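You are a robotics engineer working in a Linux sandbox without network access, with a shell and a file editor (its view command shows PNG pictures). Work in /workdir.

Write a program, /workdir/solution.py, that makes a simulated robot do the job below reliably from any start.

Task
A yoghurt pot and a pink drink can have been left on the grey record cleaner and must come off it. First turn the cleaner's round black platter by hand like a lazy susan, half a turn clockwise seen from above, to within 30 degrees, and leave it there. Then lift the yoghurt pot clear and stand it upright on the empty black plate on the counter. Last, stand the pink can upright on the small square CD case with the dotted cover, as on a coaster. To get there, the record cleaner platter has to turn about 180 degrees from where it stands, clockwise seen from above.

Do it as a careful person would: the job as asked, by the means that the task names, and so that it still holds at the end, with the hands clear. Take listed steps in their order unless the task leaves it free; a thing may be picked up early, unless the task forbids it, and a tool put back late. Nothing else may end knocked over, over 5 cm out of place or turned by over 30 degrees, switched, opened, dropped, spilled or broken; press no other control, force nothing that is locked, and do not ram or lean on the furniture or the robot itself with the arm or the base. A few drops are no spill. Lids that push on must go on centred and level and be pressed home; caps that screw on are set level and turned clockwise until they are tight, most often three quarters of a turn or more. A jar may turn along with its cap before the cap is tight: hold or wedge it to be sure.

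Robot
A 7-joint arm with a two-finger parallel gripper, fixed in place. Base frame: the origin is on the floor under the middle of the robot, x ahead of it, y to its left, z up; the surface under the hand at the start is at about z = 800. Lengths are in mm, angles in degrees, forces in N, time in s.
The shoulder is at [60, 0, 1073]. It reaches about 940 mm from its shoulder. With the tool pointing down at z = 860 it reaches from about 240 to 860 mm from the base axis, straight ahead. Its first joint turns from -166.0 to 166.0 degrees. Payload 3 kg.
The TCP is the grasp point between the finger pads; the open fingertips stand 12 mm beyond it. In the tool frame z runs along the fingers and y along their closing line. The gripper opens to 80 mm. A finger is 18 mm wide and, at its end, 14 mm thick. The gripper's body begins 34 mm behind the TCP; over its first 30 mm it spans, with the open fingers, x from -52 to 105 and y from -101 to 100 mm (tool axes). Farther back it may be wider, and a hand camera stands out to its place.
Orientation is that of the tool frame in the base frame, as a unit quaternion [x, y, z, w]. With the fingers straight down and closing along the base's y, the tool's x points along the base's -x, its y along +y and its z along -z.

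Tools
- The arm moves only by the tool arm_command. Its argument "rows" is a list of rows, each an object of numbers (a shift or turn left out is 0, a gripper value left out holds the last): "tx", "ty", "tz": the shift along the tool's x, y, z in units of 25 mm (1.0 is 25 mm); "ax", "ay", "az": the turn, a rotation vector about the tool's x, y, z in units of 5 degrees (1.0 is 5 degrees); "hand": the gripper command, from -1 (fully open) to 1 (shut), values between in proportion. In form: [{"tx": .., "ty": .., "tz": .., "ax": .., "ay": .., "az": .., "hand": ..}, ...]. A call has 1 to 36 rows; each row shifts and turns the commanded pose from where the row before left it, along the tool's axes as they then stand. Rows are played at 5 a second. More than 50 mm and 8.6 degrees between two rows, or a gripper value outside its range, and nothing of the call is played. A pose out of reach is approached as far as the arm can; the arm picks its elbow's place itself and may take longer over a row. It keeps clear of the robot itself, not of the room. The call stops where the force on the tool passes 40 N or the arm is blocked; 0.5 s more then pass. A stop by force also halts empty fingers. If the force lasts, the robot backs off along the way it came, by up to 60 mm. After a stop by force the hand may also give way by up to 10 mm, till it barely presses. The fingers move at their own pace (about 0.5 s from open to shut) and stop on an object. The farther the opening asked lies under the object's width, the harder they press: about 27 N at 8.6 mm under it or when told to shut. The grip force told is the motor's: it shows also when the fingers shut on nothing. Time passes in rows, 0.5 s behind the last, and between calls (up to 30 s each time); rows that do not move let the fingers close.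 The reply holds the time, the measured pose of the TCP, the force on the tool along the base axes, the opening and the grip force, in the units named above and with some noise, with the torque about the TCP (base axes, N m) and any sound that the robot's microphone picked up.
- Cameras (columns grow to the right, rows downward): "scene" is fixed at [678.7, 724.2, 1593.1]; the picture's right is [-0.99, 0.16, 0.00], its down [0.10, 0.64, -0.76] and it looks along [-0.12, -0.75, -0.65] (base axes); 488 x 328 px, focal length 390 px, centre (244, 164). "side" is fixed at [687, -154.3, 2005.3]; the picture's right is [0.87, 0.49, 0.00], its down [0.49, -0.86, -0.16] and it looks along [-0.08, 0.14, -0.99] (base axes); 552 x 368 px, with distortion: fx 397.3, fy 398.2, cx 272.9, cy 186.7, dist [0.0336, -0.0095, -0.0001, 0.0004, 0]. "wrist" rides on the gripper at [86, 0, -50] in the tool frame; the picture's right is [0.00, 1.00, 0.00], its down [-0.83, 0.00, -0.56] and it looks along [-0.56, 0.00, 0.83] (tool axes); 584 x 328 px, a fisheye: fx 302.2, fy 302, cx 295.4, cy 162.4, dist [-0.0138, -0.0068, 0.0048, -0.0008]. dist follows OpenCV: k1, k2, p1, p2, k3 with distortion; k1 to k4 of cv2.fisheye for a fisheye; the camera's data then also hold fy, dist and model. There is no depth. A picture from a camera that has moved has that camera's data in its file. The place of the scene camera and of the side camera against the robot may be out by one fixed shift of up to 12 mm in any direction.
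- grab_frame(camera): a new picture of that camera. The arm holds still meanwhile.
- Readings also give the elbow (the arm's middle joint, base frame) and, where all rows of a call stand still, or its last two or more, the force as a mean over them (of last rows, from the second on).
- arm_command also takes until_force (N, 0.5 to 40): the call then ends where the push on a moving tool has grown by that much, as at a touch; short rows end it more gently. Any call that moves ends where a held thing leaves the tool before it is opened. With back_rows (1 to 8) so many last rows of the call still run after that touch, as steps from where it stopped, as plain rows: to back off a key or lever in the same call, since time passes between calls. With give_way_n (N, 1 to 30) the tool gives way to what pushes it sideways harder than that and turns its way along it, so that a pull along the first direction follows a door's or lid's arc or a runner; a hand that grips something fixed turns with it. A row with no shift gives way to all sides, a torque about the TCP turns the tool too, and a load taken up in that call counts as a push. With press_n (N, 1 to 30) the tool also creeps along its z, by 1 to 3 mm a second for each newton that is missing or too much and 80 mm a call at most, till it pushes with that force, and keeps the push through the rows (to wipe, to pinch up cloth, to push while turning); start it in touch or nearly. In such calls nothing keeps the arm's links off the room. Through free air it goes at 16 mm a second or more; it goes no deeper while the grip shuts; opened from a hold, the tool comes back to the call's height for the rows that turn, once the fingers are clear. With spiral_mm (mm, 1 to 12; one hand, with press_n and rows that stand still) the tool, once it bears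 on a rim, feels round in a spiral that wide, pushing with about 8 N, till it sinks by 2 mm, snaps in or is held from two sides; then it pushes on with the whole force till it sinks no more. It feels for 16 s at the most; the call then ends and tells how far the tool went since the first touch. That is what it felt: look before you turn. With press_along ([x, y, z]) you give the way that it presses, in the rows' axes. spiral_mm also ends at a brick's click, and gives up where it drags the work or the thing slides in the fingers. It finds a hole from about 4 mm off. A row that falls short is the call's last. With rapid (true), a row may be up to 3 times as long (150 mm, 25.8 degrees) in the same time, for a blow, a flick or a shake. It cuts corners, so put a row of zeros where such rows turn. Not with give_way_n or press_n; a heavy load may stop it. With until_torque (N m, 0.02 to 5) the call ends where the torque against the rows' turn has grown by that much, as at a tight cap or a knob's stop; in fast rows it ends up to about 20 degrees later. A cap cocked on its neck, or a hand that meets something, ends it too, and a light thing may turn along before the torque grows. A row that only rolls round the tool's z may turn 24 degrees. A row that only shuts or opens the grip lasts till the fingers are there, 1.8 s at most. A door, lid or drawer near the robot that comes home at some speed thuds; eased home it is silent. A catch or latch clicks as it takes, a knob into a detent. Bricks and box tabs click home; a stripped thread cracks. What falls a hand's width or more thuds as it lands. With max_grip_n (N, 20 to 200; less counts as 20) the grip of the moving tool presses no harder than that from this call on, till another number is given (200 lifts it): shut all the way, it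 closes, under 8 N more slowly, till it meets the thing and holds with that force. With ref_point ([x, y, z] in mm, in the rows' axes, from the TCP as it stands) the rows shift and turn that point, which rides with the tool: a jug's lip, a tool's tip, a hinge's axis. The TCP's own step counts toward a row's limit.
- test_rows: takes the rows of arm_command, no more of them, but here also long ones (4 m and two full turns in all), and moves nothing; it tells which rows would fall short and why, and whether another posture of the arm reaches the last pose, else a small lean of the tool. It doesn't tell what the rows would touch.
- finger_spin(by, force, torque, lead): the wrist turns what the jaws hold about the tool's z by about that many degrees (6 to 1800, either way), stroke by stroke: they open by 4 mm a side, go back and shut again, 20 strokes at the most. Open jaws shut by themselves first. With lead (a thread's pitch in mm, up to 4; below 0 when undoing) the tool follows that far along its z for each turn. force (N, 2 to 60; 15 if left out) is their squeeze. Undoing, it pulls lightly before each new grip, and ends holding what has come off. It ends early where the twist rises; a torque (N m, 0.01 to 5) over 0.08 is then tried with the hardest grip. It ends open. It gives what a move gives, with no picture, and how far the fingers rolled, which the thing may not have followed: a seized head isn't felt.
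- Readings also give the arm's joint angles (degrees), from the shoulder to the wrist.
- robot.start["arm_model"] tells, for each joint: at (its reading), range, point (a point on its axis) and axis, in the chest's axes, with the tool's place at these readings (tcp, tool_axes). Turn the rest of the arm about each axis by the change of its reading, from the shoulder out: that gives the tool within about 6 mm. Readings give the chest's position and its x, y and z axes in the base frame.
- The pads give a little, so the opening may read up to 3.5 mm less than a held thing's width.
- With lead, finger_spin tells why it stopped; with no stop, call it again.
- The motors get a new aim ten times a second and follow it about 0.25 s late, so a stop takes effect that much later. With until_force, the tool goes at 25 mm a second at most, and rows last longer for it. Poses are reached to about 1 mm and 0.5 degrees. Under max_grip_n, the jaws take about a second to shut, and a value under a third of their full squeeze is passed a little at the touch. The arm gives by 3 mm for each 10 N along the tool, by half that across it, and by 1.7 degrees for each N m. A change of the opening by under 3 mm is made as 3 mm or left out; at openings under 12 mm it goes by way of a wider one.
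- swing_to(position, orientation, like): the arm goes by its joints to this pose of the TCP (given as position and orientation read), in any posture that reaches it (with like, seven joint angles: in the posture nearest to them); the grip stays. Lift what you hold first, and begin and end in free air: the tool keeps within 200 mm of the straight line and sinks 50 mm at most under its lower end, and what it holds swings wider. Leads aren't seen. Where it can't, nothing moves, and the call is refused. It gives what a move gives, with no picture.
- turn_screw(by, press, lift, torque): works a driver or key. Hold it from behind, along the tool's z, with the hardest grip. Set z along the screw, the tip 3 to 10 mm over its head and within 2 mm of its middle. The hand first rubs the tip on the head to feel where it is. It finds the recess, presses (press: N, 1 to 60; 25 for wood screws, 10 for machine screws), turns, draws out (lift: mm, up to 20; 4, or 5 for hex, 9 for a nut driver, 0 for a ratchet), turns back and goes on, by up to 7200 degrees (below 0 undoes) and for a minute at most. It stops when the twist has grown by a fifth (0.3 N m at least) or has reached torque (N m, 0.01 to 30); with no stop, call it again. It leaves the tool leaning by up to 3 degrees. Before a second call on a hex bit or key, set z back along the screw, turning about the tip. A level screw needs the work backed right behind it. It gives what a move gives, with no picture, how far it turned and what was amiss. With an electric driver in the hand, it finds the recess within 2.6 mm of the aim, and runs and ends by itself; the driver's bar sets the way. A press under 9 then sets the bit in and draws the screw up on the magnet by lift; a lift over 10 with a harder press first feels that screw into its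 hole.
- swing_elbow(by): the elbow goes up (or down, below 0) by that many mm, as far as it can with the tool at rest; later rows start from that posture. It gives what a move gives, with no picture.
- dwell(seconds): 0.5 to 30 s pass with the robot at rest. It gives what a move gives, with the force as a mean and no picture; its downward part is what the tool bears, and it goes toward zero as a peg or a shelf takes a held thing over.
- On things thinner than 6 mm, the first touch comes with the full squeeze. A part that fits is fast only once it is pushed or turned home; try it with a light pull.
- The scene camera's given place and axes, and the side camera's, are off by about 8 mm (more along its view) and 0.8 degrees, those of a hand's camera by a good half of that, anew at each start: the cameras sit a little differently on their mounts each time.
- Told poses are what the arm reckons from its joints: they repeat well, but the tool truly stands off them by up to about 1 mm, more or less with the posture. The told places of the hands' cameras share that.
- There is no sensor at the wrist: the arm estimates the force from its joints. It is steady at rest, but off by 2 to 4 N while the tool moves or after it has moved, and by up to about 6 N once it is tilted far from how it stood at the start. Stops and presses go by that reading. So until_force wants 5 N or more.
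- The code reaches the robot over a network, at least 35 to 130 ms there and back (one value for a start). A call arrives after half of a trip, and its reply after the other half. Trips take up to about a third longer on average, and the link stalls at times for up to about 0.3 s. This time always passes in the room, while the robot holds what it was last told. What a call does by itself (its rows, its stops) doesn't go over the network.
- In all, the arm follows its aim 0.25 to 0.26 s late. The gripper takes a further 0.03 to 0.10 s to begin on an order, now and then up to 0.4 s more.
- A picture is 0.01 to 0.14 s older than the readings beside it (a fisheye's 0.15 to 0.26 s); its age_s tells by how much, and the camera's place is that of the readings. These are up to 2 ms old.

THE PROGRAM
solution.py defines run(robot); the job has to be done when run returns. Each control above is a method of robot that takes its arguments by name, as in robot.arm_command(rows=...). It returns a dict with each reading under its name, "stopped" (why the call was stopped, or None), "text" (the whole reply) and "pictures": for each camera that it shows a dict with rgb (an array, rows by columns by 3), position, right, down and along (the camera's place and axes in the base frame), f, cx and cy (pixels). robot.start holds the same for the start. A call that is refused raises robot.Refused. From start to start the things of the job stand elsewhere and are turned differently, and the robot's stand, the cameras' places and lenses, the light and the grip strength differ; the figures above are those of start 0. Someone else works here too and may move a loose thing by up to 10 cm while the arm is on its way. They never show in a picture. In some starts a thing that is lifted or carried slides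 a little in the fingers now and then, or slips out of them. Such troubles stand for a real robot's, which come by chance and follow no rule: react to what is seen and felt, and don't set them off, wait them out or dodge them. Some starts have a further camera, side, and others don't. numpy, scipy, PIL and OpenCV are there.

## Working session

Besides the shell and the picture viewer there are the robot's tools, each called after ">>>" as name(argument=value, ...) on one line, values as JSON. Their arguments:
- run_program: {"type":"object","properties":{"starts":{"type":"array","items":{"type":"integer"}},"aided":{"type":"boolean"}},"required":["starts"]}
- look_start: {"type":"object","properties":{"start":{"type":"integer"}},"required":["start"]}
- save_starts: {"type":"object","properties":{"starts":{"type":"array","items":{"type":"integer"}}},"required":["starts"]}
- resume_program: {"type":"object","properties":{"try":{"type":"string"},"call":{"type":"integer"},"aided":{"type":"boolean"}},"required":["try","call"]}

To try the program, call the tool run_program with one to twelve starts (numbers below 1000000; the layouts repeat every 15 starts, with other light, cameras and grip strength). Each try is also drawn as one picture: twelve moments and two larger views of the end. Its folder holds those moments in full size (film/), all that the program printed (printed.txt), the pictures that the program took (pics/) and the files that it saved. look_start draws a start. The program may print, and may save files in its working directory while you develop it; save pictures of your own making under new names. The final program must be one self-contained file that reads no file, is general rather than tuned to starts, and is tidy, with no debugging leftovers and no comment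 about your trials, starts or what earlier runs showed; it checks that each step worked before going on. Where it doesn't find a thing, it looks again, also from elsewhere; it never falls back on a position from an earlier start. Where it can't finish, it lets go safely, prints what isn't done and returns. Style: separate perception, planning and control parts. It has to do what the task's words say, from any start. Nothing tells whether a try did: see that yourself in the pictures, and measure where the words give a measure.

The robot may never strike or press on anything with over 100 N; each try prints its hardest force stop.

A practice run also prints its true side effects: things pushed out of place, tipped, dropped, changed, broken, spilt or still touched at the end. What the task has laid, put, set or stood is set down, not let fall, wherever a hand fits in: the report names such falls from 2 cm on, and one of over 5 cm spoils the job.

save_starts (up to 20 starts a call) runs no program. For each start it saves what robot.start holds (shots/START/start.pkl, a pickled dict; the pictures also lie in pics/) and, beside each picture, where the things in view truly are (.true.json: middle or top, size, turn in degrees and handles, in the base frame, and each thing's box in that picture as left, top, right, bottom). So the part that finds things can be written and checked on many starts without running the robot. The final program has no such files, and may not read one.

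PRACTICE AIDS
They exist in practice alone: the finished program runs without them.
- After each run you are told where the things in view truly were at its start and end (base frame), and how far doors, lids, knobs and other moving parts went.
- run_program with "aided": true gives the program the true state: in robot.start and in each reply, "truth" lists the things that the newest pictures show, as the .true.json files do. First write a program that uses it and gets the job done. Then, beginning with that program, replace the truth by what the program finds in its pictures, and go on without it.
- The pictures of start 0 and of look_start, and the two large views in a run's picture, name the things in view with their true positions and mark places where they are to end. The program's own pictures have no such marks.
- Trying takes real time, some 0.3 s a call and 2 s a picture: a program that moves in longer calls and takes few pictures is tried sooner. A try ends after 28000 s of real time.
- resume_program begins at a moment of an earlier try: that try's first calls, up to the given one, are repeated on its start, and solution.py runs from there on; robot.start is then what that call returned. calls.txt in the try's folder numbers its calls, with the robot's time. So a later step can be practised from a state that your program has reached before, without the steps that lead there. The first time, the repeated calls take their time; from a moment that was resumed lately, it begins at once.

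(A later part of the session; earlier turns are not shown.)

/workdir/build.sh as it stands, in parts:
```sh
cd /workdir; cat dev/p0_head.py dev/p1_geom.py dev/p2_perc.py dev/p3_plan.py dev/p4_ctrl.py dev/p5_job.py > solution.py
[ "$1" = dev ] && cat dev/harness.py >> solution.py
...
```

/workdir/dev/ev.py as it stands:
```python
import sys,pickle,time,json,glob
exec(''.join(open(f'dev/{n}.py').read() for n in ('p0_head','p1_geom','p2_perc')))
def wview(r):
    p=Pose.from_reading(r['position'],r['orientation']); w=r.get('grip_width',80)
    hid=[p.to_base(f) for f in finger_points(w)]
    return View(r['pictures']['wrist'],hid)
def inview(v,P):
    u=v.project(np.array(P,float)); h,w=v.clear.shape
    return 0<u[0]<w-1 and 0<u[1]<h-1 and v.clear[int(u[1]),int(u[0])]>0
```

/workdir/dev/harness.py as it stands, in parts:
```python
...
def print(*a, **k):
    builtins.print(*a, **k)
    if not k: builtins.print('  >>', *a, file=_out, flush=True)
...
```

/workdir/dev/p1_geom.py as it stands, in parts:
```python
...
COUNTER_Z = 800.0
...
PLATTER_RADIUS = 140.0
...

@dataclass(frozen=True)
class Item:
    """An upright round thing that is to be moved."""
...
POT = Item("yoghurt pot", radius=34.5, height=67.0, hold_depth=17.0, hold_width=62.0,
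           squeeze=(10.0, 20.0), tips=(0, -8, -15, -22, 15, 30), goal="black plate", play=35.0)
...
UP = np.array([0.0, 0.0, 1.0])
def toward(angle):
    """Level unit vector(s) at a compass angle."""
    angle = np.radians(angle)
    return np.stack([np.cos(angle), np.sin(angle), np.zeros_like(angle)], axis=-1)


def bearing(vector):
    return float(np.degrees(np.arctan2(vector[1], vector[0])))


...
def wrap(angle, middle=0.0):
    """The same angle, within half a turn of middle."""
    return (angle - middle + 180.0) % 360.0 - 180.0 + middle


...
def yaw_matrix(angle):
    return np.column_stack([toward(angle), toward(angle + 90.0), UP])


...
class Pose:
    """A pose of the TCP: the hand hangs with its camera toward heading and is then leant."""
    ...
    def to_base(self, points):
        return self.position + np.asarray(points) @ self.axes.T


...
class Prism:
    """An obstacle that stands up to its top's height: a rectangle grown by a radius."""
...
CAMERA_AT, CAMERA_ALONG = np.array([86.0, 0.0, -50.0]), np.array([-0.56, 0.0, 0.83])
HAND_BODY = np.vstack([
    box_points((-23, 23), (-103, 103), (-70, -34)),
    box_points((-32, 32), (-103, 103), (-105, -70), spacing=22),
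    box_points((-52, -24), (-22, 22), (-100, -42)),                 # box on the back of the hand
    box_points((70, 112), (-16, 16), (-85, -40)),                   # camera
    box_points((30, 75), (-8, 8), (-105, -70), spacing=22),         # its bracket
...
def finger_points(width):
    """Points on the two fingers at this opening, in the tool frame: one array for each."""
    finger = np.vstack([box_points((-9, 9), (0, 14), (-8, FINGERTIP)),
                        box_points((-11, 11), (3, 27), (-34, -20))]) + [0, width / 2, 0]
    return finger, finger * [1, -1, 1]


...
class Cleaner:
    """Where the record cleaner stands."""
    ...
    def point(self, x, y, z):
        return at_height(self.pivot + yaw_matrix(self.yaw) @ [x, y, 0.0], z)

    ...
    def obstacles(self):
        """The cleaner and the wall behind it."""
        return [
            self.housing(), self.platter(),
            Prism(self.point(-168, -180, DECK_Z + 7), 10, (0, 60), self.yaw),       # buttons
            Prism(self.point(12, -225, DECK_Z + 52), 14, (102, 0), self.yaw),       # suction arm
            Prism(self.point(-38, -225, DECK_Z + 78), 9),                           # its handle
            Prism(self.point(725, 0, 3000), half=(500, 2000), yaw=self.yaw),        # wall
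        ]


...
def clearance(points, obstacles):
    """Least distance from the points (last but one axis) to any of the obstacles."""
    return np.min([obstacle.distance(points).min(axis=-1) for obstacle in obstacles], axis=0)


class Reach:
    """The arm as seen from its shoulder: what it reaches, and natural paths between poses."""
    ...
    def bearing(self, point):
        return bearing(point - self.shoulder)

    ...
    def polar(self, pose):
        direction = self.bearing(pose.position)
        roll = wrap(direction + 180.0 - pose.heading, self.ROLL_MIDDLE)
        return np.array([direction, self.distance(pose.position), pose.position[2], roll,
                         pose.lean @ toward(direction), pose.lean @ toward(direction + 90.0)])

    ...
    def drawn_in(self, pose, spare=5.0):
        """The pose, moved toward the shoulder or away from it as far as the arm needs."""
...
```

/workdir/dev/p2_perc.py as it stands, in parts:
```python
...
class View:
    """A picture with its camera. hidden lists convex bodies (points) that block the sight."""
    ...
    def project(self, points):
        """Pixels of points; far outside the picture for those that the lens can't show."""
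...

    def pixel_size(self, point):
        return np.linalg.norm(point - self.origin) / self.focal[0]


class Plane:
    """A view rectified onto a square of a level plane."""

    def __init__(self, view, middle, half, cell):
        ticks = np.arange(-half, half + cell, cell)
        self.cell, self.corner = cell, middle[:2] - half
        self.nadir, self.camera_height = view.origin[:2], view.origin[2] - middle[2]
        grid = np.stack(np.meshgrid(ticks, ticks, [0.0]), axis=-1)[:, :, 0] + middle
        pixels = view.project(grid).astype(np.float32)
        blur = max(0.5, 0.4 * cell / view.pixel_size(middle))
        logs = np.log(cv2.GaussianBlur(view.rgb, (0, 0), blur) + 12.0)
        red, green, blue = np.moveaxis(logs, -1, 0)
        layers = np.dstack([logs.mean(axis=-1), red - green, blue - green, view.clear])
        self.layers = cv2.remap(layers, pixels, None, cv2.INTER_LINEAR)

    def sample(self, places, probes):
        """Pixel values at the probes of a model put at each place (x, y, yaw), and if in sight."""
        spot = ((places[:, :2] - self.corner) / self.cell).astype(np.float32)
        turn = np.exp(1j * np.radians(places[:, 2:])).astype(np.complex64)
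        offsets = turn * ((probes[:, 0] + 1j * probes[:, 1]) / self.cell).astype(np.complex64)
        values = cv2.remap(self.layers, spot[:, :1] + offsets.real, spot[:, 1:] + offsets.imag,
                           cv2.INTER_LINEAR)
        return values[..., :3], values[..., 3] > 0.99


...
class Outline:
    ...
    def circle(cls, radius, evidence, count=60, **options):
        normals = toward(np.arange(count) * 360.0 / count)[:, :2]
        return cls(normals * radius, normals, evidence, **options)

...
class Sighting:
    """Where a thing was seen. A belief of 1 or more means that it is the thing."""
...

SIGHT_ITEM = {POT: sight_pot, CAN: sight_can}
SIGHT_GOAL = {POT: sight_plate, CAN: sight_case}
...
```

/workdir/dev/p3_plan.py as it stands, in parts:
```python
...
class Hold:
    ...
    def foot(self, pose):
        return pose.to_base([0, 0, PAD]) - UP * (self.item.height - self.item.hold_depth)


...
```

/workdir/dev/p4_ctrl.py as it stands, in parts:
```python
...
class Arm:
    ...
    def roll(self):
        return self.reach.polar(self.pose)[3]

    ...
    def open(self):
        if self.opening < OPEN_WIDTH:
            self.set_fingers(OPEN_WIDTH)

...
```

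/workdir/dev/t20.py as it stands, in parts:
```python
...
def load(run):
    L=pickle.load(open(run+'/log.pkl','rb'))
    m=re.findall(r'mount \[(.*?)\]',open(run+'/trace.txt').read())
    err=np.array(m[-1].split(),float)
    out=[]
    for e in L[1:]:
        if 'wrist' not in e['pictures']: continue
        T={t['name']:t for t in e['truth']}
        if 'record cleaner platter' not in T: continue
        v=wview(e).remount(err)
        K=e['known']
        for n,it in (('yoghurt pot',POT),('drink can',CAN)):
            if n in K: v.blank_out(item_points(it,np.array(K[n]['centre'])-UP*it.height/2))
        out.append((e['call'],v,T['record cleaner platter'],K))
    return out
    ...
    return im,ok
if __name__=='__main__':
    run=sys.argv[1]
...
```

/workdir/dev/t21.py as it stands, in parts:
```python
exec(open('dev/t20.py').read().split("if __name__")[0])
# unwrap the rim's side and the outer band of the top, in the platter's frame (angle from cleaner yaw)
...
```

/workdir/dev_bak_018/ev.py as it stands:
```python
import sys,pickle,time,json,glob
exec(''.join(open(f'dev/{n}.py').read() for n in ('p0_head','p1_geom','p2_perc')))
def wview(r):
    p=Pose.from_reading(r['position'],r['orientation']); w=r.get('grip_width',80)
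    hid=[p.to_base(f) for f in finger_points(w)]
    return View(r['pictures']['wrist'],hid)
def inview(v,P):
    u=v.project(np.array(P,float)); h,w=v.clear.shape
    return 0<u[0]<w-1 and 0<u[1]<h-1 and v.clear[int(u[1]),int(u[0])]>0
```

View /workdir/v/rim.png

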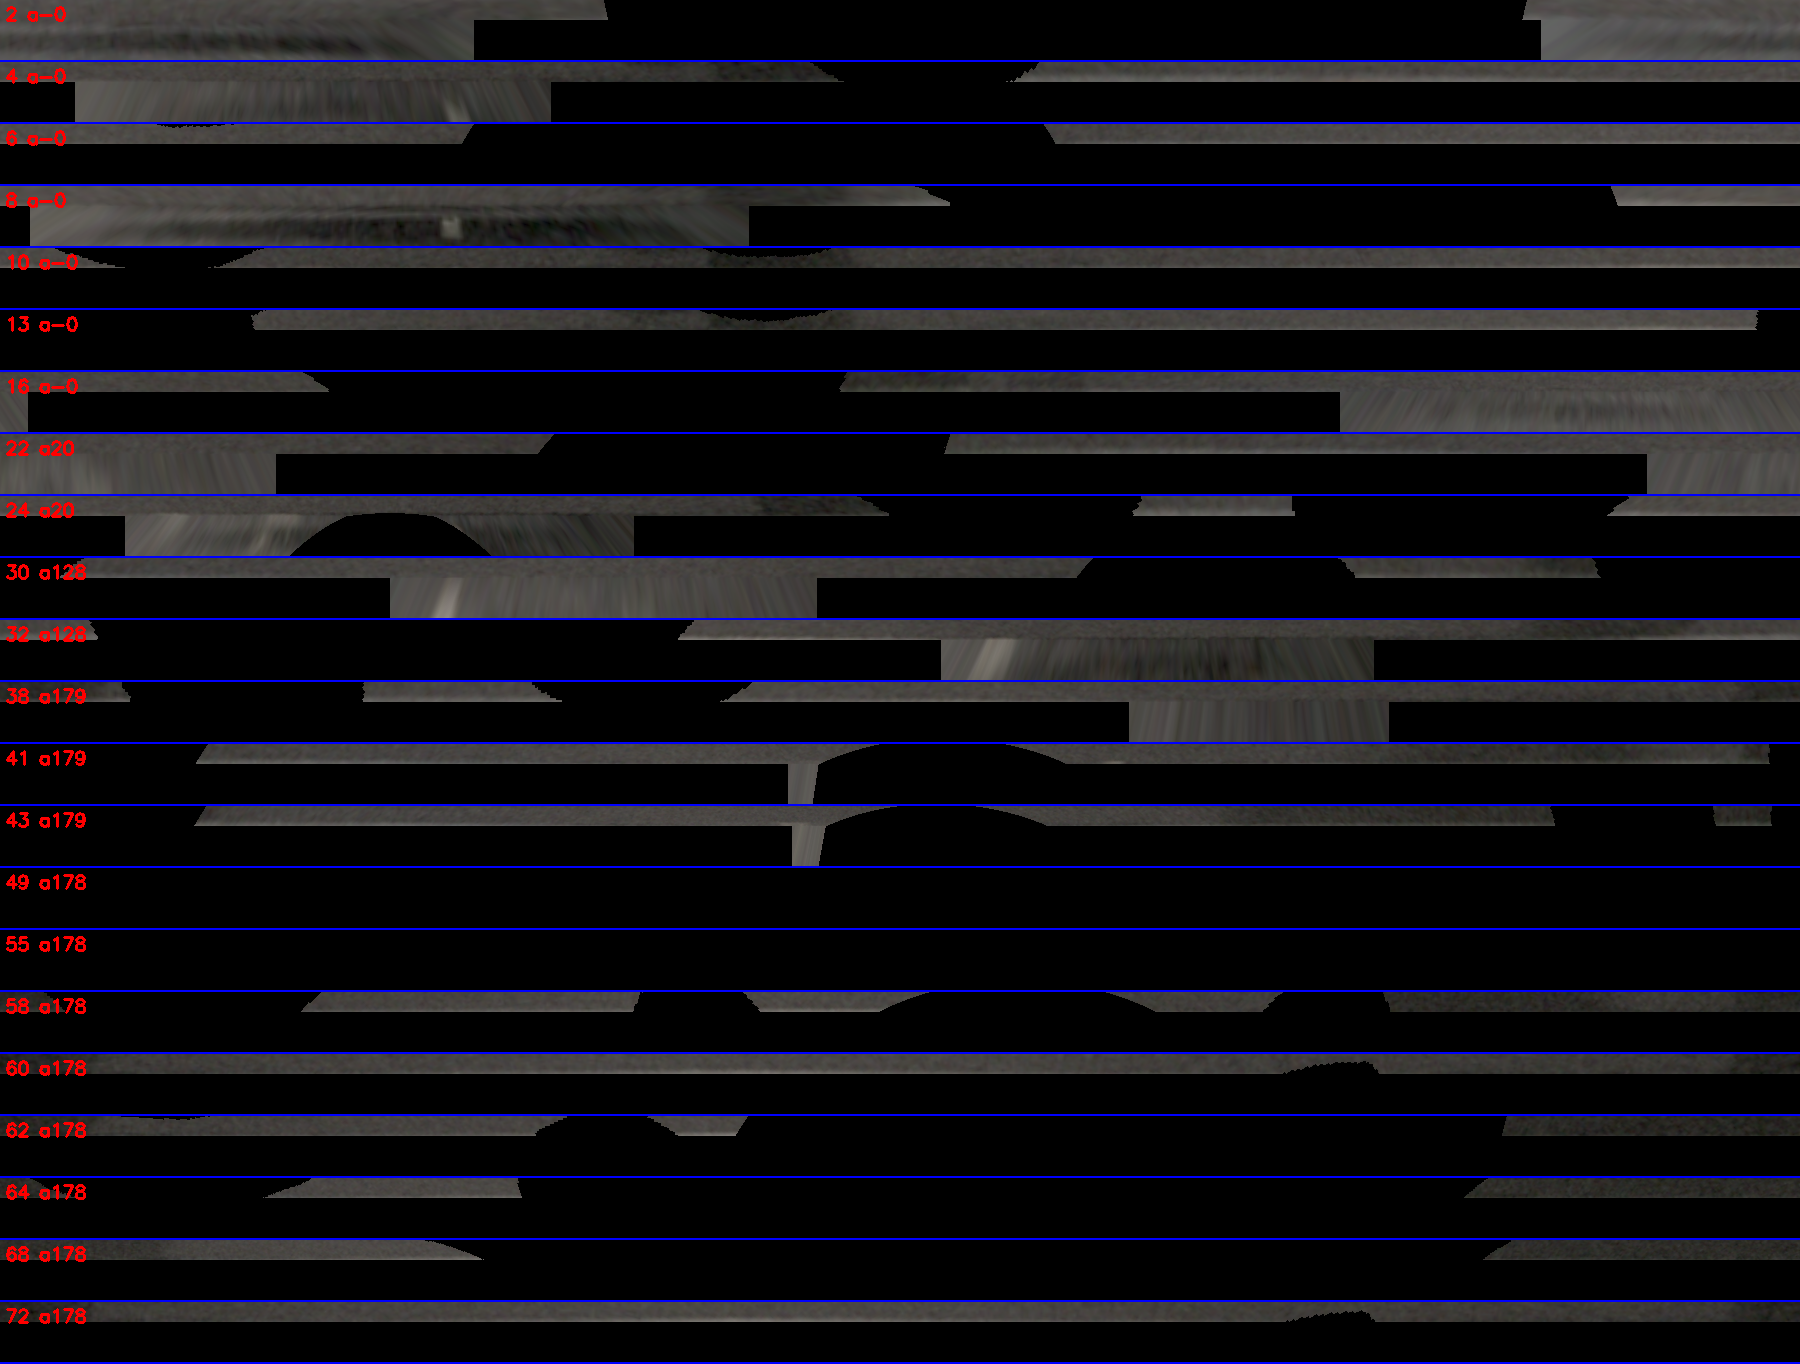

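```bash
cd /workdir; sed -n 70,84p runs/019_start314/calls.txt | cut -c1-200; cat > dev/t22.py <<'E'
exec(open('dev/t20.py').read().split("if __name__")[0])
rows=[]
for run in sorted(glob.glob(sys.argv[1])):
  best=None
  for call,v,p,K in load(run):
    pivot=np.array(p['pivot'])
    yaw=K['record cleaner']['yaw']+90 if 'record cleaner' in K else None
    if yaw is None: continue
    d=toward(-90.+yaw-p['now']); m=pivot+d*140-UP*12
    if not inview(v,m): continue
    ray=v.origin-m; q=(ray@d)/np.linalg.norm(ray)/v.pixel_size(m)
    if best is None or q>best[0]: best=(q,call,v,p,yaw,pivot)
  q,call,v,p,yaw,pivot=best
  a=np.arange(-130,-50,0.2)
  prof=[(r,0) for r in np.arange(134,140,.4)]+[(140,d) for d in np.arange(0,30,.4)]
  d=toward(a+yaw-p['now'])
  P=np.array([pivot+d*r-UP*z for r,z in prof])
  px=v.project(P).astype(np.float32)
  im=cv2.remap(v.rgb,px,None,cv2.INTER_LINEAR)
  t=(np.clip((im/255)**.6*255,0,255)).astype(np.uint8)[...,::-1].copy()
  cv2.putText(t,f"{run[-3:]} c{call} a{p['now']:.0f} q{q:.2f}",(5,14),0,.5,(0,255,255),1)
  rows.append(np.pad(t,((2,2),(2,2),(0,0))))
while len(rows)%4: rows.append(rows[0]*0)
cv2.imwrite('v/rim.png',np.vstack([np.hstack(rows[i:i+4]) for i in range(0,len(rows),4)]))
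E
python3 dev/t22.py 'runs/01[489]_*'
```

```text
70 177.6 s arm_command
71 180.7 s arm_command
72 180.8 s grab_frame
73 184.0 s arm_command
74 184.1 s grab_frame
75 185.9 s arm_command
76 186.0 s grab_frame
77 189.9 s arm_command
78 190.0 s grab_frame
79 193.9 s arm_command
80 194.0 s grab_frame
81 195.8 s arm_command
82 195.9 s grab_frame
83 197.6 s arm_command
84 200.4 s arm_command
```

View /workdir/v/rim.png

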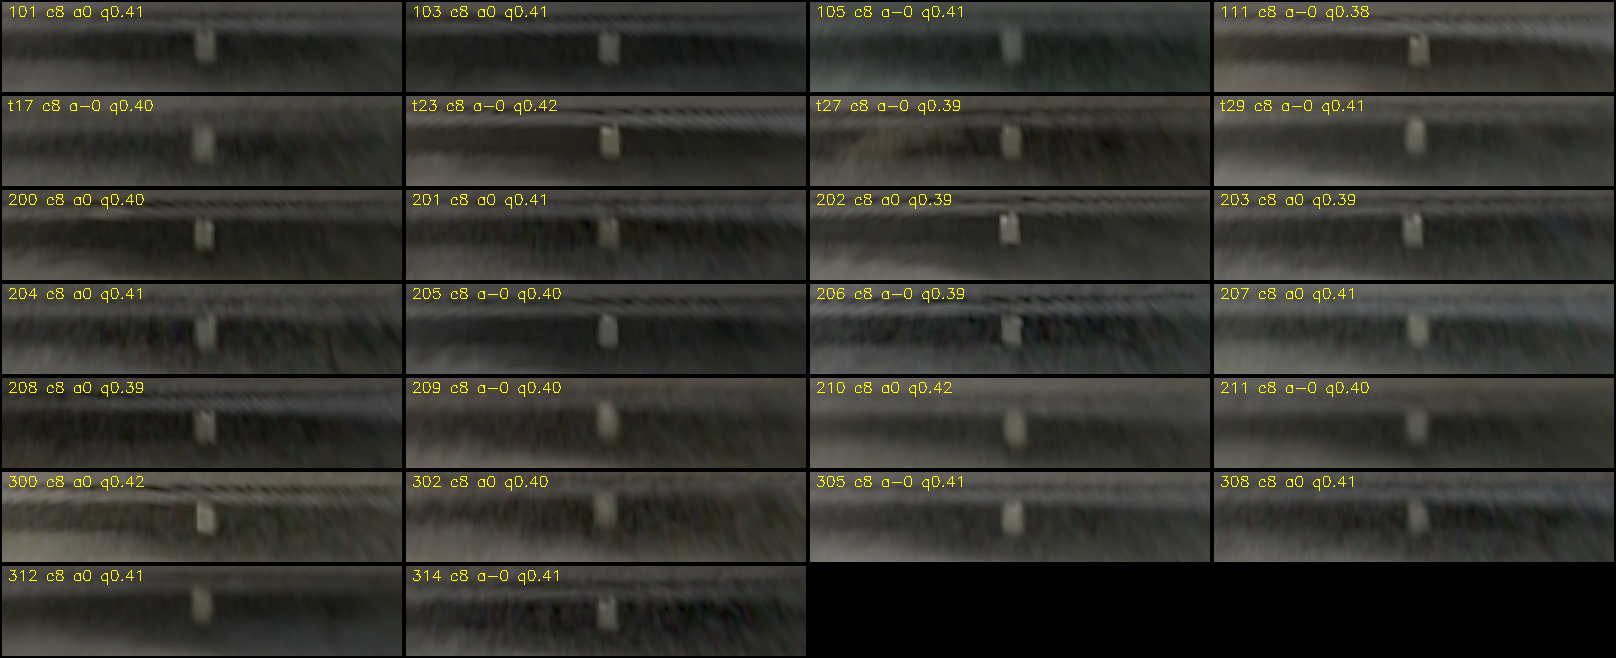

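```bash
cd /workdir; cat > solution.py <<'E'
import numpy as np
def run(robot):
    def show(tag):
        r = robot.grab_frame(camera="scene")
        T = {t['name']: t for t in r['truth']}
        c, p = T.get('drink can'), T.get('record cleaner platter')
        print(tag, c and (c['centre'], c['yaw'], c['tilt']), p and p['now'])
    show('start')
    from scipy.spatial.transform import Rotation
    R = Rotation.from_quat([0,0,0,1])
    r = robot.dwell(seconds=0.5)
    d = np.array([0, 0, -14.0]) @ Rotation.from_quat(r['orientation']).as_matrix() / 25
    for i in range(5):
        r = robot.arm_command(rows=[dict(tx=d[0], ty=d[1], tz=d[2])])
        show((r['time'], r['position']))
        for k in range(2): show('   ')
    for i in range(10):
        r = robot.dwell(seconds=0.5)
        show(r['time'])
E
```

```text
(no output)
```

>>> resume_program(try="019_start314", call=74, aided=true)

```text
start 314: the program ran to its end; ended at 203 s after 42 calls; force stops 0; side effects: none; picture: runs/020_start314/film.png
truly, at the start (base frame, mm): record cleaner platter middle [338.0, 748.0, 924.0], turned to -0.0 degrees (shut 0.0, open 360.0); yoghurt pot middle [403.0, 768.0, 966.0], turned -68.0 degrees; side plate middle [187.0, 363.0, 810.0], turned -142.0 degrees; drink can middle [326.0, 689.0, 989.0], turned -42.0 degrees; compact disc case middle [805.0, 225.0, 805.0], turned -141.0 degrees; record cleaner power button middle [389.0, 460.0, 913.0], slid to -0.0 (shut 0.0, open 2.0); record cleaner turn button middle [361.0, 488.0, 913.0], slid to -0.0 (shut 0.0, open 2.0); record cleaner fluid button middle [332.0, 516.0, 913.0], slid to -0.0 (shut 0.0, open 2.0); record cleaner vacuum button middle [304.0, 544.0, 913.0], slid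 to -0.0 (shut 0.0, open 2.0); disc polisher crank middle [500.0, 266.0, 850.0], turned to 0.0 degrees (shut 0.0, open 360.0); record cleaner velvet lips middle [471.0, 563.0, 935.0], slid to -0.0 (shut 0.0, open 4.0)
truly, at the end (base frame, mm): record cleaner platter middle [338.0, 748.0, 924.0], turned to -5.2 degrees (shut 0.0, open 360.0); yoghurt pot middle [187.0, 361.0, 840.0], turned 111.0 degrees; side plate middle [187.0, 363.0, 810.0], turned -142.0 degrees; drink can middle [350.0, 676.0, 989.0], turned -57.0 degrees; compact disc case middle [805.0, 225.0, 805.0], turned -141.0 degrees; record cleaner middle [361.0, 700.0, 867.0], turned -45.0 degrees; record cleaner suction arm middle [516.0, 608.0, 948.0], turned to 0.0 degrees (shut 0.0, open 50.0); record cleaner vacuum button middle [304.0, 544.0, 913.0], slid to -0.0 (shut 0.0, open 2.0); record cleaner velvet lips middle [471.0, 563.0, 935.0], slid to -0.0 (shut 0.0, open 4.0); record cleaner plug middle [586.0, 855.0, 940.0], turned -45.0 degrees; record cleaner cord middle [554.0, 843.0, 836.0]; snake plant middle [170.0, 1117.0, 1050.0], turned 65.0 degrees
truly, parts that move: record cleaner platter turns from 0 (shut) to 360 (open) degrees: -0 at the start, -5.2 to 178.6 on the way, -5.2 at the end; record cleaner power button slides from 0 (shut) to 2 (open) mm: -0 at the start, -0 to -0 on the way, -0 at the end; record cleaner turn button slides from 0 (shut) to 2 (open) mm: -0 at the start, -0 to -0 on the way, -0 at the end; record cleaner fluid button slides from 0 (shut) to 2 (open) mm: -0 at the start, -0 to -0 on the way, -0 at the end; record cleaner vacuum button slides from 0 (shut) to 2 (open) mm: -0 at the start, -0 to -0 on the way, -0 at the end; disc polisher crank turns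 from 0 (shut) to 360 (open) degrees: 0 at the start, 0 to 0 on the way, 0 at the end; record cleaner velvet lips slides from 0 (shut) to 4 (open) mm: -0 at the start, -0 to -0 on the way, -0 at the end; record cleaner suction arm turns from 0 (shut) to 50 (open) degrees: 0 at the start, 0 to 0 on the way, 0 at the end
start ([349.0, 806.0, 989.0], 138.0, 0) 177.6
(186.4, [333.4, 767.0, 1123.0]) ([349.0, 806.0, 989.0], 138.0, 0) 177.6
    ([349.0, 806.0, 989.0], 138.0, 0) 177.6
    ([349.0, 806.0, 989.0], 138.0, 0) 177.6
(187.4, [333.8, 767.2, 1109.4]) ([318.0, 808.0, 989.0], 153.0, 0) 159.4
    ([293.0, 803.0, 990.0], 157.0, 0) 146.3
    ([284.0, 798.0, 990.0], 162.0, 1) 136.1
(188.5, [334.2, 766.2, 1094.6]) ([289.0, 694.0, 989.0], -108.0, 0) 46.0
    ([296.0, 688.0, 989.0], -102.0, 0) 39.4
    ([302.0, 684.0, 989.0], -96.0, 0) 33.9
(189.5, [334.1, 766.0, 1081.4]) ([347.0, 675.0, 989.0], -60.0, 0) -2.5
    ([348.0, 675.0, 989.0], -59.0, 0) -3.8
    ([349.0, 676.0, 989.0], -58.0, 0) -4.7
(190.6, [333.6, 767.2, 1067.4]) ([350.0, 676.0, 989.0], -57.0, 0) -5.2
    ([350.0, 676.0, 989.0], -57.0, 0) -5.2
    ([350.0, 676.0, 989.0], -57.0, 0) -5.2
191.9 ([350.0, 676.0, 989.0], -57.0, 0) -5.2
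193.1 ([350.0, 676.0, 989.0], -57.0, 0) -5.2
194.3 ([350.0, 676.0, 989.0], -57.0, 0) -5.2
195.4 ([350.0, 676.0, 989.0], -57.0, 0) -5.2
196.6 ([350.0, 676.0, 989.0], -57.0, 0) -5.2
197.8 ([350.0, 676.0, 989.0], -57.0, 0) -5.2
199.0 ([350.0, 676.0, 989.0], -57.0, 0) -5.2
200.1 ([350.0, 676.0, 989.0], -57.0, 0) -5.2
201.3 ([350.0, 676.0, 989.0], -57.0, 0) -5.2
202.5 ([350.0, 676.0, 989.0], -57.0, 0) -5.2
```

```bash
cd /workdir; rm -rf dev_bak_019; cp -r dev dev_bak_019; python3 - <<'E'
import re
p='dev/p2_perc.py'; s=open(p).read()
old=s[s.index('        pixels = view.project(grid).astype(np.float32)\n'):s.index('    def sample(self, places, probes):')]
s=s.replace(old,'        self.layers = view.layers_at(grid, max(0.5, 0.4 * cell / view.pixel_size(middle)))\n\n')
s=s.replace('''    def pixel_size(self, point):
        return np.linalg.norm(point - self.origin) / self.focal[0]
''','''    def pixel_size(self, point):
        return np.linalg.norm(point - self.origin, axis=-1) / self.focal[0]

    def layers_at(self, grid, blur):
        """The pixel values at a grid of points, and as a fourth layer 1 where they are in sight."""
        logs = np.log(cv2.GaussianBlur(self.rgb, (0, 0), blur) + 12.0)
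        red, green, blue = np.moveaxis(logs, -1, 0)
        layers = np.dstack([logs.mean(axis=-1), red - green, blue - green, self.clear])
        return cv2.remap(layers, self.project(grid).astype(np.float32), None, cv2.INTER_LINEAR)
''')
s=s.replace('''SIGHT_ITEM = {POT''','''def sight_mark(view, pivot):
    """The pale mark on the platter's black side; the yaw is its bearing from the platter's middle."""
    outward = toward(np.arange(360.0))
    rim = pivot + outward * PLATTER_RADIUS
    # Three bands round the platter: the edge of its top, its side, and the deck at its foot.
    bands = [[rim - outward * inward for inward in (4, 8, 12)],
             [rim - UP * depth for depth in (8, 11, 14)],
             [rim + outward * aside - UP * 22 for aside in (5, 9, 13)]]
    layers = view.layers_at(np.vstack(bands), 0.6).reshape(3, 3, 360, 4).mean(axis=1)
    light, seen = layers[..., 0], layers[1, :, 3] > 0.99

    def beside(values, offsets):
        return np.mean([np.roll(values, offset, axis=-1) for offset in offsets], axis=0)

    flanks = np.maximum(beside(light, (4, 5, 6)), beside(light, (-4, -5, -6)))
    top, side, deck = beside(light, (-1, 0, 1)) - flanks
    contrast = side - np.maximum(np.maximum(top, deck), 0) - np.maximum(flanks[1] - flanks[0] - 0.2, 0)
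    to_camera = view.origin - rim
    facing = (to_camera * outward).sum(axis=1) / np.linalg.norm(to_camera, axis=1)
    contrast *= (facing / view.pixel_size(rim) > 0.2) & (beside(seen, range(-6, 7)) == 1)
    best = int(np.argmax(contrast))
    return Sighting(rim[best], contrast[best] / 0.15, float(best))


SIGHT_ITEM = {POT''')
open(p,'w').write(s)
E
cat > dev/t23.py <<'E'
exec(open('dev/t20.py').read().split("if __name__")[0])
pos,neg=[],[]
for run in sorted(glob.glob(sys.argv[1])):
  yaw=None
  D=load(run)
  for call,v,p,K in D:
    if 'record cleaner' in K: yaw=K['record cleaner']['yaw']+90
  for call,v,p,K in D:
    pivot=np.array(p['pivot'])+np.r_[np.random.randn(2)*1.0,0]
    a=-90.+yaw-p['now']; d=toward(a); m=pivot+d*140-UP*11
    ray=v.origin-m; q=(ray@d)/np.linalg.norm(ray)/v.pixel_size(m)
    vis=all(inview(v,pivot+toward(a+o)*140-UP*z) for o in (-7,0,7) for z in (8,14))
    s=sight_mark(v,pivot); e=wrap(s.yaw-a)
    if vis and q>.21: pos.append((round(s.belief,2),round(e,1),round(q,2),run[-3:],call))
    if abs(e)>4: neg.append((round(s.belief,2),round(wrap(s.yaw-yaw)),run[-3:],call))
f=lambda L:[tuple(x if isinstance(x,str) else float(x) for x in t) for t in L]
print(len(pos),'low pos',f(sorted(pos)[:25])); print('errs',np.percentile([abs(p[1]) for p in pos],[50,90,100]), np.percentile([p[0] for p in pos],[10,50,90]))
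print(len(neg),'high neg',f(sorted(neg)[::-1][:25]))
E
python3 dev/t23.py 'runs/01[489]_*'
```

```text
33 low pos [(0.25, 44.0, 0.24, '202', 23.0), (2.009999990463257, 1.9, 0.29, '308', 23.0), (3.8499999046325684, -0.5, 0.29, '203', 23.0), (3.859999895095825, 0.0, 0.41, '312', 8.0), (4.409999847412109, 1.0, 0.42, '210', 8.0), (4.489999771118164, -0.8, 0.29, '312', 25.0), (4.679999828338623, 0.0, 0.41, '211', 8.0), (4.889999866485596, 0.0, 0.41, '314', 8.0), (4.909999847412109, 1.0, 0.4, 't17', 8.0), (4.909999847412109, 1.0, 0.42, '308', 8.0), (4.949999809265137, -0.9, 0.29, 't23', 23.0), (4.989999771118164, -1.0, 0.39, '202', 8.0), (5.21999979019165, 1.0, 0.39, '208', 8.0), (5.260000228881836, 0.0, 0.41, '105', 8.0), (5.269999980926514, 1.0, 0.38, '111', 8.0), (5.289999961853027, 0.0, 0.41, 't29', 8.0), (5.46999979019165, 1.0, 0.41, '207', 8.0), (5.539999961853027, 0.0, 0.41, '201', 8.0), (5.559999942779541, -1.0, 0.42, '300', 8.0), (5.590000152587891, 1.0, 0.41, '103', 8.0), (5.610000133514404, 0.0, 0.39, '203', 8.0), (5.659999847412109, 0.0, 0.4, '205', 8.0), (5.690000057220459, 0.0, 0.4, '200', 8.0), (5.690000057220459, 0.0, 0.41, '209', 8.0), (5.690000057220459, 1.0, 0.41, '101', 8.0)]
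errs [ 0.7  1.  44. ] [3.96999989 5.46999979 6.11799984]
593 high neg [(3.4200000762939453, 128.0, '210', 24.0), (2.6700000762939453, -121.0, 't27', 180.0), (2.6500000953674316, -132.0, '205', 2.0), (2.619999885559082, -111.0, 't27', 31.0), (2.0199999809265137, -132.0, '302', 2.0), (1.9600000381469727, 162.0, '101', 24.0), (1.7200000286102295, 155.0, '105', 2.0), (1.159999966621399, -148.0, '314', 24.0), (0.9900000095367432, 163.0, '206', 24.0), (0.8700000047683716, 164.0, '207', 43.0), (0.8100000023841858, -101.0, 't23', 31.0), (0.7900000214576721, -166.0, '207', 41.0), (0.7300000190734863, -151.0, 't17', 25.0), (0.6600000262260437, -149.0, '312', 48.0), (0.6100000143051147, -133.0, 't17', 2.0), (0.5600000023841858, -154.0, '200', 24.0), (0.550000011920929, -108.0, '308', 15.0), (0.550000011920929, -150.0, 't29', 24.0), (0.5299999713897705, -103.0, 't27', 15.0), (0.5099999904632568, 134.0, '209', 16.0), (0.5099999904632568, 113.0, '314', 16.0), (0.5, -114.0, 't27', 124.0), (0.47999998927116394, -158.0, '312', 42.0), (0.46000000834465027, -102.0, '207', 31.0), (0.4300000071525574, -174.0, 't27', 90.0)]
```

```bash
cd /workdir; cat > dev/t24.py <<'E'
exec(open('dev/t20.py').read().split("if __name__")[0])
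tiles=[]
for tag,c in [x.split(':') for x in sys.argv[1:]]:
  run=[r for r in glob.glob('runs/0[12]*_start'+tag) if r[5:8] not in('015','016','017','020')][-1]
  D=load(run)
  for call,v,p,K in D:
    if 'record cleaner' in K: yaw=K['record cleaner']['yaw']+90
  for call,v,p,K in D:
    if call!=int(c): continue
    pivot=np.array(p['pivot']); s=sight_mark(v,pivot)
    im=(np.clip((v.rgb/255)**.7*255,0,255)).astype(np.uint8)[...,::-1].copy()
    u=v.project(s.position-UP*11); cv2.circle(im,tuple(np.round(u).astype(int).tolist()),14,(0,0,255),1)
    u=v.project(pivot+toward(yaw-90.-p['now'])*140-UP*11); cv2.circle(im,tuple(np.round(u).astype(int).tolist()),14,(0,255,0),1)
    cv2.putText(im,f"{tag}:{c} {s.belief:.1f}",(5,14),0,.5,(0,255,255),1); tiles.append(im)
while len(tiles)%3: tiles.append(tiles[0]*0)
cv2.imwrite('v/rim.png',np.vstack([np.hstack(tiles[i:i+3]) for i in range(0,len(tiles),3)]))
E
python3 dev/t24.py 210:24 27:180 205:2 27:31 302:2 101:24 202:23 308:23 312:8
```

```text
(no output)
```

View /workdir/v/rim.png

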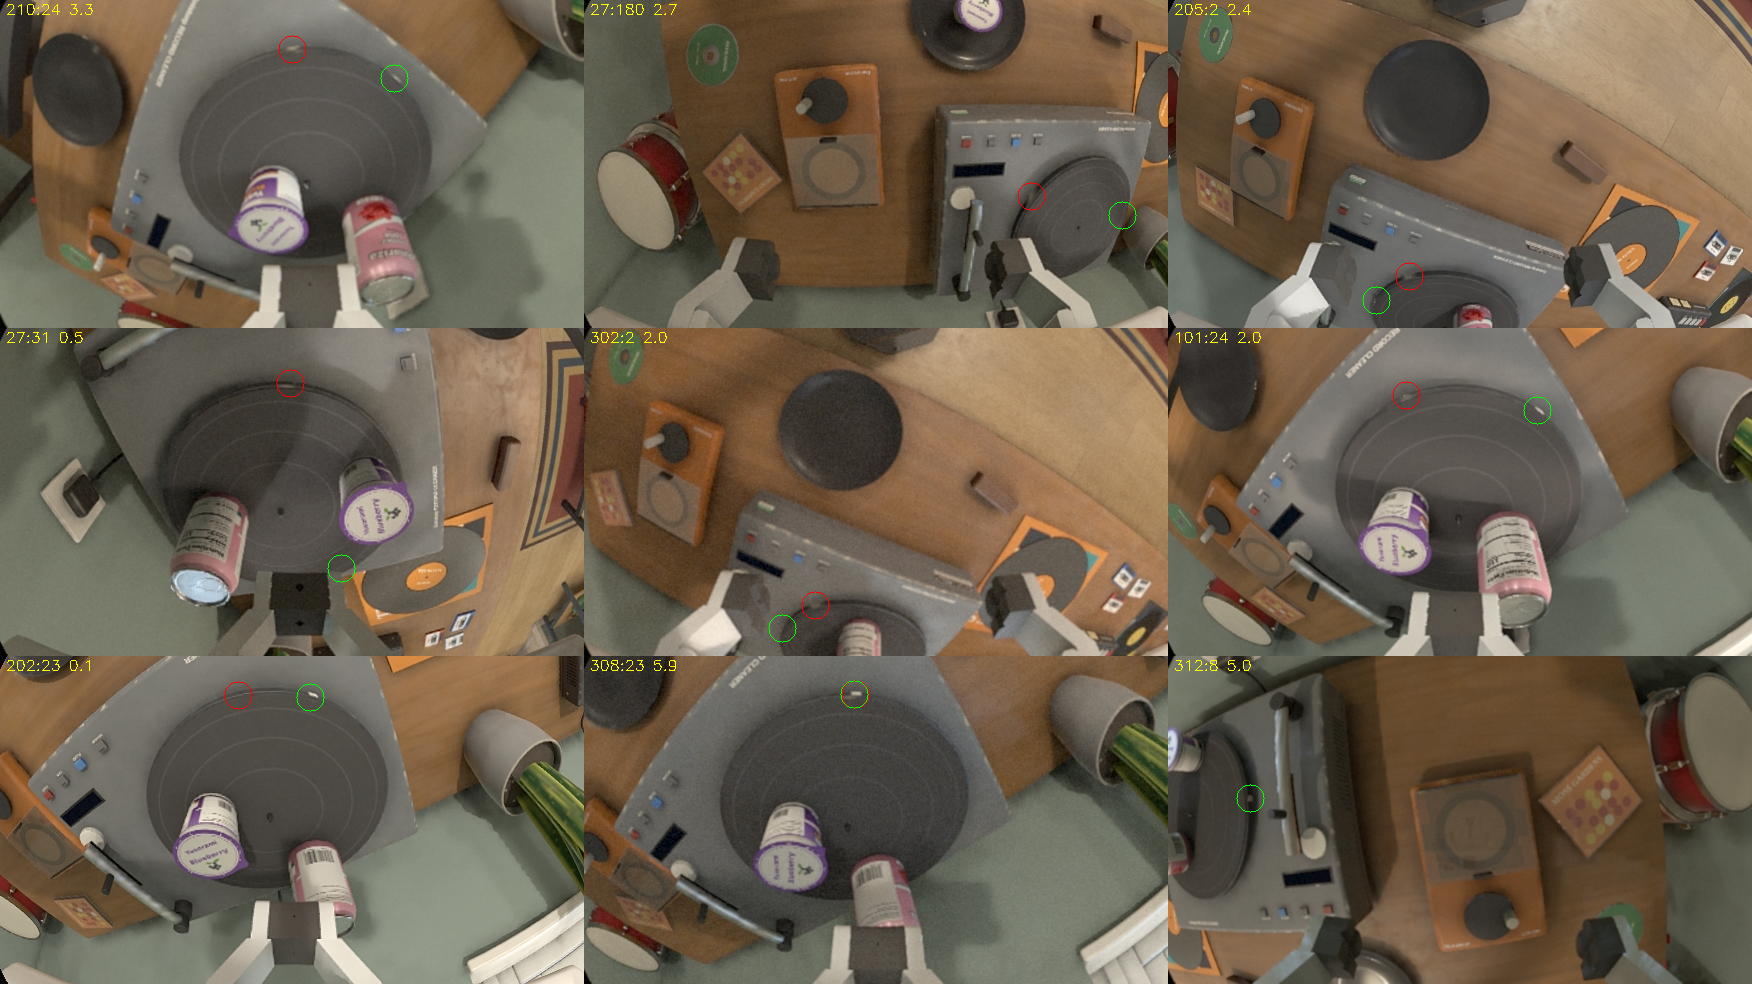

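```bash
cd /workdir; cat > dev/t25.py <<'E'
exec(open('dev/ev.py').read())
from collections import defaultdict
A=defaultdict(list)
for run in sorted(glob.glob('runs/01[489]_*')):
    L=pickle.load(open(run+'/log.pkl','rb')); K={}
    for e in L[::-1]:
        for t in e.get('truth') or []: K[t['name']]=t
    if 'record cleaner' not in K: continue
    yaw=K['record cleaner']['yaw']+90; pv=np.array(K['record cleaner platter']['pivot'])
    sh=np.add(L[0]['chest position'],L[0]['arm_model']['point'][1])
    A['shoulder'].append(np.r_[(sh-pv)@yaw_matrix(yaw)+UP*932,0,0,0])
    for n,t in K.items():
        if 'size' in t: A[n].append(np.r_[(np.array(t['centre'])-pv)@yaw_matrix(yaw)+UP*932,t['size']])
for n,a in A.items():
    a=np.array(a); print(f"{n:28s}",len(a),np.round(a.min(0)[:3]),np.round(a.max(0)[:3]),np.round(a.max(0)[3:]))
E
python3 dev/t25.py
```

```text
shoulder                     26 [-726. -332. 1073.] [-658. -182. 1073.] [0. 0. 0.]
yoghurt pot                  26 [ 26. -32. 966.] [ 98.  84. 966.] [68. 68. 67.]
side plate                   26 [-386. -280.  810.] [-347. -111.  810.] [200. 197.  20.]
drink can                    26 [-90. -33. 989.] [-37.  70. 989.] [ 66.  66. 115.]
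compact disc case            26 [-154. -708.  805.] [ 131. -591.  805.] [142. 125.  10.]
disc polisher                26 [-148. -450.  820.] [-147. -450.  820.] [170. 260.  40.]
disc                         26 [-329. -670.  801.] [-327. -670.  801.] [120. 120.   1.]
record cleaner               26 [-18. -50. 867.] [-18. -49. 867.] [440. 370. 134.]
record cleaner plug          26 [ 250. -100.  940.] [ 252. -100.  940.] [44. 46. 41.]
snake plant                  13 [ 141.  380. 1050.] [ 142.  380. 1050.] [168. 168. 500.]
velvet record brush          26 [-369.  110.  816.] [-368.  110.  816.] [100.  32.  32.]
boxed record set             15 [-298. -344.  584.] [-288. -250.  584.] [ 30. 318. 318.]
record album                 9 [-300.  -25.  582.] [-296.   -1.  582.] [  6. 314. 314.]
snare drum                   1 [   -8. -1040.   734.] [   -8. -1040.   734.] [320. 320. 146.]
album                        6 [-208.  369.  807.] [-208.  371.  807.] [302. 302.   2.]
record sleeve                1 [-208.  371.  803.] [-208.  371.  803.] [314. 314.   6.]
```

```bash
cd /workdir; python3 - <<'E'
p='dev/p1_geom.py'; s=open(p).read()
s=s.replace('''        """The cleaner and the wall behind it."""''','''        """The cleaner, the plant beside it and the wall behind it."""''')
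s=s.replace('''            Prism(self.point(725, 0, 3000)''','''            Prism(self.point(140, 380, COUNTER_Z + 500), 95),                       # plant
            Prism(self.point(725, 0, 3000)''')
open(p,'w').write(s)
p='dev/p3_plan.py'; s=open(p).read()
s=s.replace('''@dataclass(frozen=True)
class Hold:''','''def rim_viewpoint(reach, cleaner, angle):
    """A pose whose camera looks at the platter's side from about this compass angle."""
    place = cleaner.pivot + toward(angle) * 290.0 + UP * 150.0
    for _ in range(3):
        heading = bearing(place - cleaner.pivot)
        pose = reach.drawn_in(Pose(place, heading, toward(heading) * -4.0), 15.0)
        place = pose.position
    return pose


@dataclass(frozen=True)
class Hold:''')
open(p,'w').write(s)
E
cat > dev/t26.py <<'E'
exec(open('dev/ev.py').read()); exec(open('dev/p3_plan.py').read())
seen=set()
for run in sorted(glob.glob('runs/01[489]_*')):
    n=int(run.split('start')[1])%15
    if n in seen: continue
    seen.add(n)
    L=pickle.load(open(run+'/log.pkl','rb')); K={}
    for e in L[::-1]:
        for t in e.get('truth') or []: K[t['name']]=t
    yaw=K['record cleaner']['yaw']+90; pv=np.array(K['record cleaner platter']['pivot'])
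    reach=Reach(np.add(L[0]['chest position'],L[0]['arm_model']['point'][1])); cl=Cleaner(pv,yaw)
    out=[]
    for a in (105,135,170,205,235,265):
        pose=rim_viewpoint(reach,cl,yaw+a)
        pic=dict(L[0]['pictures']['wrist']); A=pose.axes
        pic.update(position=pose.to_base(CAMERA_AT),right=A@[0,1,0],down=A@[-.83,0,-.56],along=A@[-.56,0,.83])
        v=View(pic,[pose.to_base(f) for f in finger_points(float(sys.argv[1]))])
        ang=np.arange(0,360.); d=toward(ang+yaw); rim=pv+d*140-UP*11
        ray=v.origin-rim; q=(ray*d).sum(1)/np.linalg.norm(ray,axis=1)/v.pixel_size(rim)
        vis=np.array([all(inview(v,pv+toward(x+yaw+o)*140-UP*11) for o in(-7,0,7)) for x in ang])&(q>.25)
        hand=pose.to_base(np.vstack([HAND_BODY,*finger_points(80)]))
        out.append(f"{ang[vis].min():.0f}-{ang[vis].max():.0f}({vis.sum()}) q{q.max():.2f} c{clearance(hand,cl.obstacles()):.0f} r{reach.polar(pose)[3]:.0f}" if vis.any() else 'none')
    print(n,' | '.join(out))
E
python3 dev/t26.py 80; python3 dev/t26.py 0 | head -3
```

```text
11 80-174(95) q0.74 c143 r94 | 87-183(97) q0.73 c162 r88 | 122-218(97) q0.73 c173 r47 | 157-253(97) q0.73 c163 r-6 | 187-283(97) q0.73 c113 r-50 | 217-313(97) q0.73 c96 r-85
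13 58-154(97) q0.73 c43 r111 | 87-183(97) q0.73 c162 r84 | 122-218(97) q0.73 c173 r41 | 157-253(97) q0.73 c163 r-17 | 187-283(97) q0.73 c113 r-61 | 217-313(97) q0.73 c96 r-94
0 79-172(94) q0.74 c136 r97 | 87-183(97) q0.73 c162 r90 | 122-218(97) q0.73 c173 r49 | 157-253(97) q0.73 c163 r-4 | 187-283(97) q0.73 c113 r-49 | 217-313(97) q0.73 c96 r-85
6 72-166(95) q0.74 c108 r104 | 87-183(97) q0.73 c162 r91 | 122-218(97) q0.73 c173 r50 | 157-253(97) q0.73 c163 r-4 | 187-283(97) q0.73 c113 r-50 | 217-313(97) q0.73 c96 r-86
2 80-174(95) q0.74 c143 r94 | 87-183(97) q0.73 c162 r88 | 122-218(97) q0.73 c173 r47 | 157-253(97) q0.73 c163 r-6 | 187-283(97) q0.73 c113 r-50 | 217-313(97) q0.73 c96 r-86
8 88-181(94) q0.74 c160 r89 | 87-183(97) q0.73 c162 r91 | 122-218(97) q0.73 c173 r51 | 157-253(97) q0.73 c163 r-1 | 187-283(97) q0.73 c113 r-45 | 217-313(97) q0.73 c96 r-81
12 88-181(94) q0.74 c160 r89 | 87-183(97) q0.73 c162 r91 | 122-218(97) q0.73 c173 r51 | 157-253(97) q0.73 c163 r-1 | 187-283(97) q0.73 c113 r-45 | 217-313(97) q0.73 c96 r-81
14 88-181(94) q0.74 c160 r89 | 87-183(97) q0.73 c162 r91 | 122-218(97) q0.73 c173 r51 | 157-253(97) q0.73 c163 r-1 | 187-283(97) q0.73 c113 r-45 | 217-313(97) q0.73 c96 r-81
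5 71-165(95) q0.74 c105 r101 | 87-183(97) q0.73 c162 r86 | 122-218(97) q0.73 c173 r44 | 157-253(97) q0.73 c163 r-10 | 187-283(97) q0.73 c113 r-55 | 217-313(97) q0.73 c96 r-89
7 88-181(94) q0.74 c160 r89 | 87-183(97) q0.73 c162 r91 | 122-218(97) q0.73 c173 r51 | 157-253(97) q0.73 c163 r-1 | 187-283(97) q0.73 c113 r-45 | 217-313(97) q0.73 c96 r-81
9 88-181(94) q0.74 c160 r89 | 87-183(97) q0.73 c162 r91 | 122-218(97) q0.73 c173 r51 | 157-253(97) q0.73 c163 r-1 | 187-283(97) q0.73 c113 r-45 | 217-313(97) q0.73 c96 r-81
10 80-174(95) q0.74 c144 r94 | 87-183(97) q0.73 c162 r88 | 122-218(97) q0.73 c173 r47 | 157-253(97) q0.73 c163 r-6 | 187-283(97) q0.73 c113 r-50 | 217-313(97) q0.73 c96 r-85
1 70-164(95) q0.74 c101 r107 | 87-183(97) q0.73 c162 r93 | 122-218(97) q0.73 c173 r52 | 157-253(97) q0.73 c163 r-2 | 187-283(97) q0.73 c113 r-49 | 217-313(97) q0.73 c96 r-85
11 80-174(95) q0.74 c143 r94 | 87-183(97) q0.73 c162 r88 | 122-218(97) q0.73 c173 r47 | 157-253(97) q0.73 c163 r-6 | 187-283(97) q0.73 c113 r-50 | 217-313(97) q0.73 c96 r-85
13 58-154(97) q0.73 c43 r111 | 87-183(97) q0.73 c162 r84 | 122-218(97) q0.73 c173 r41 | 157-253(97) q0.73 c163 r-17 | 187-283(97) q0.73 c113 r-61 | 217-313(97) q0.73 c96 r-94
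0 79-172(94) q0.74 c136 r97 | 87-183(97) q0.73 c162 r90 | 122-218(97) q0.73 c173 r49 | 157-253(97) q0.73 c163 r-4 | 187-283(97) q0.73 c113 r-49 | 217-313(97) q0.73 c96 r-85
```

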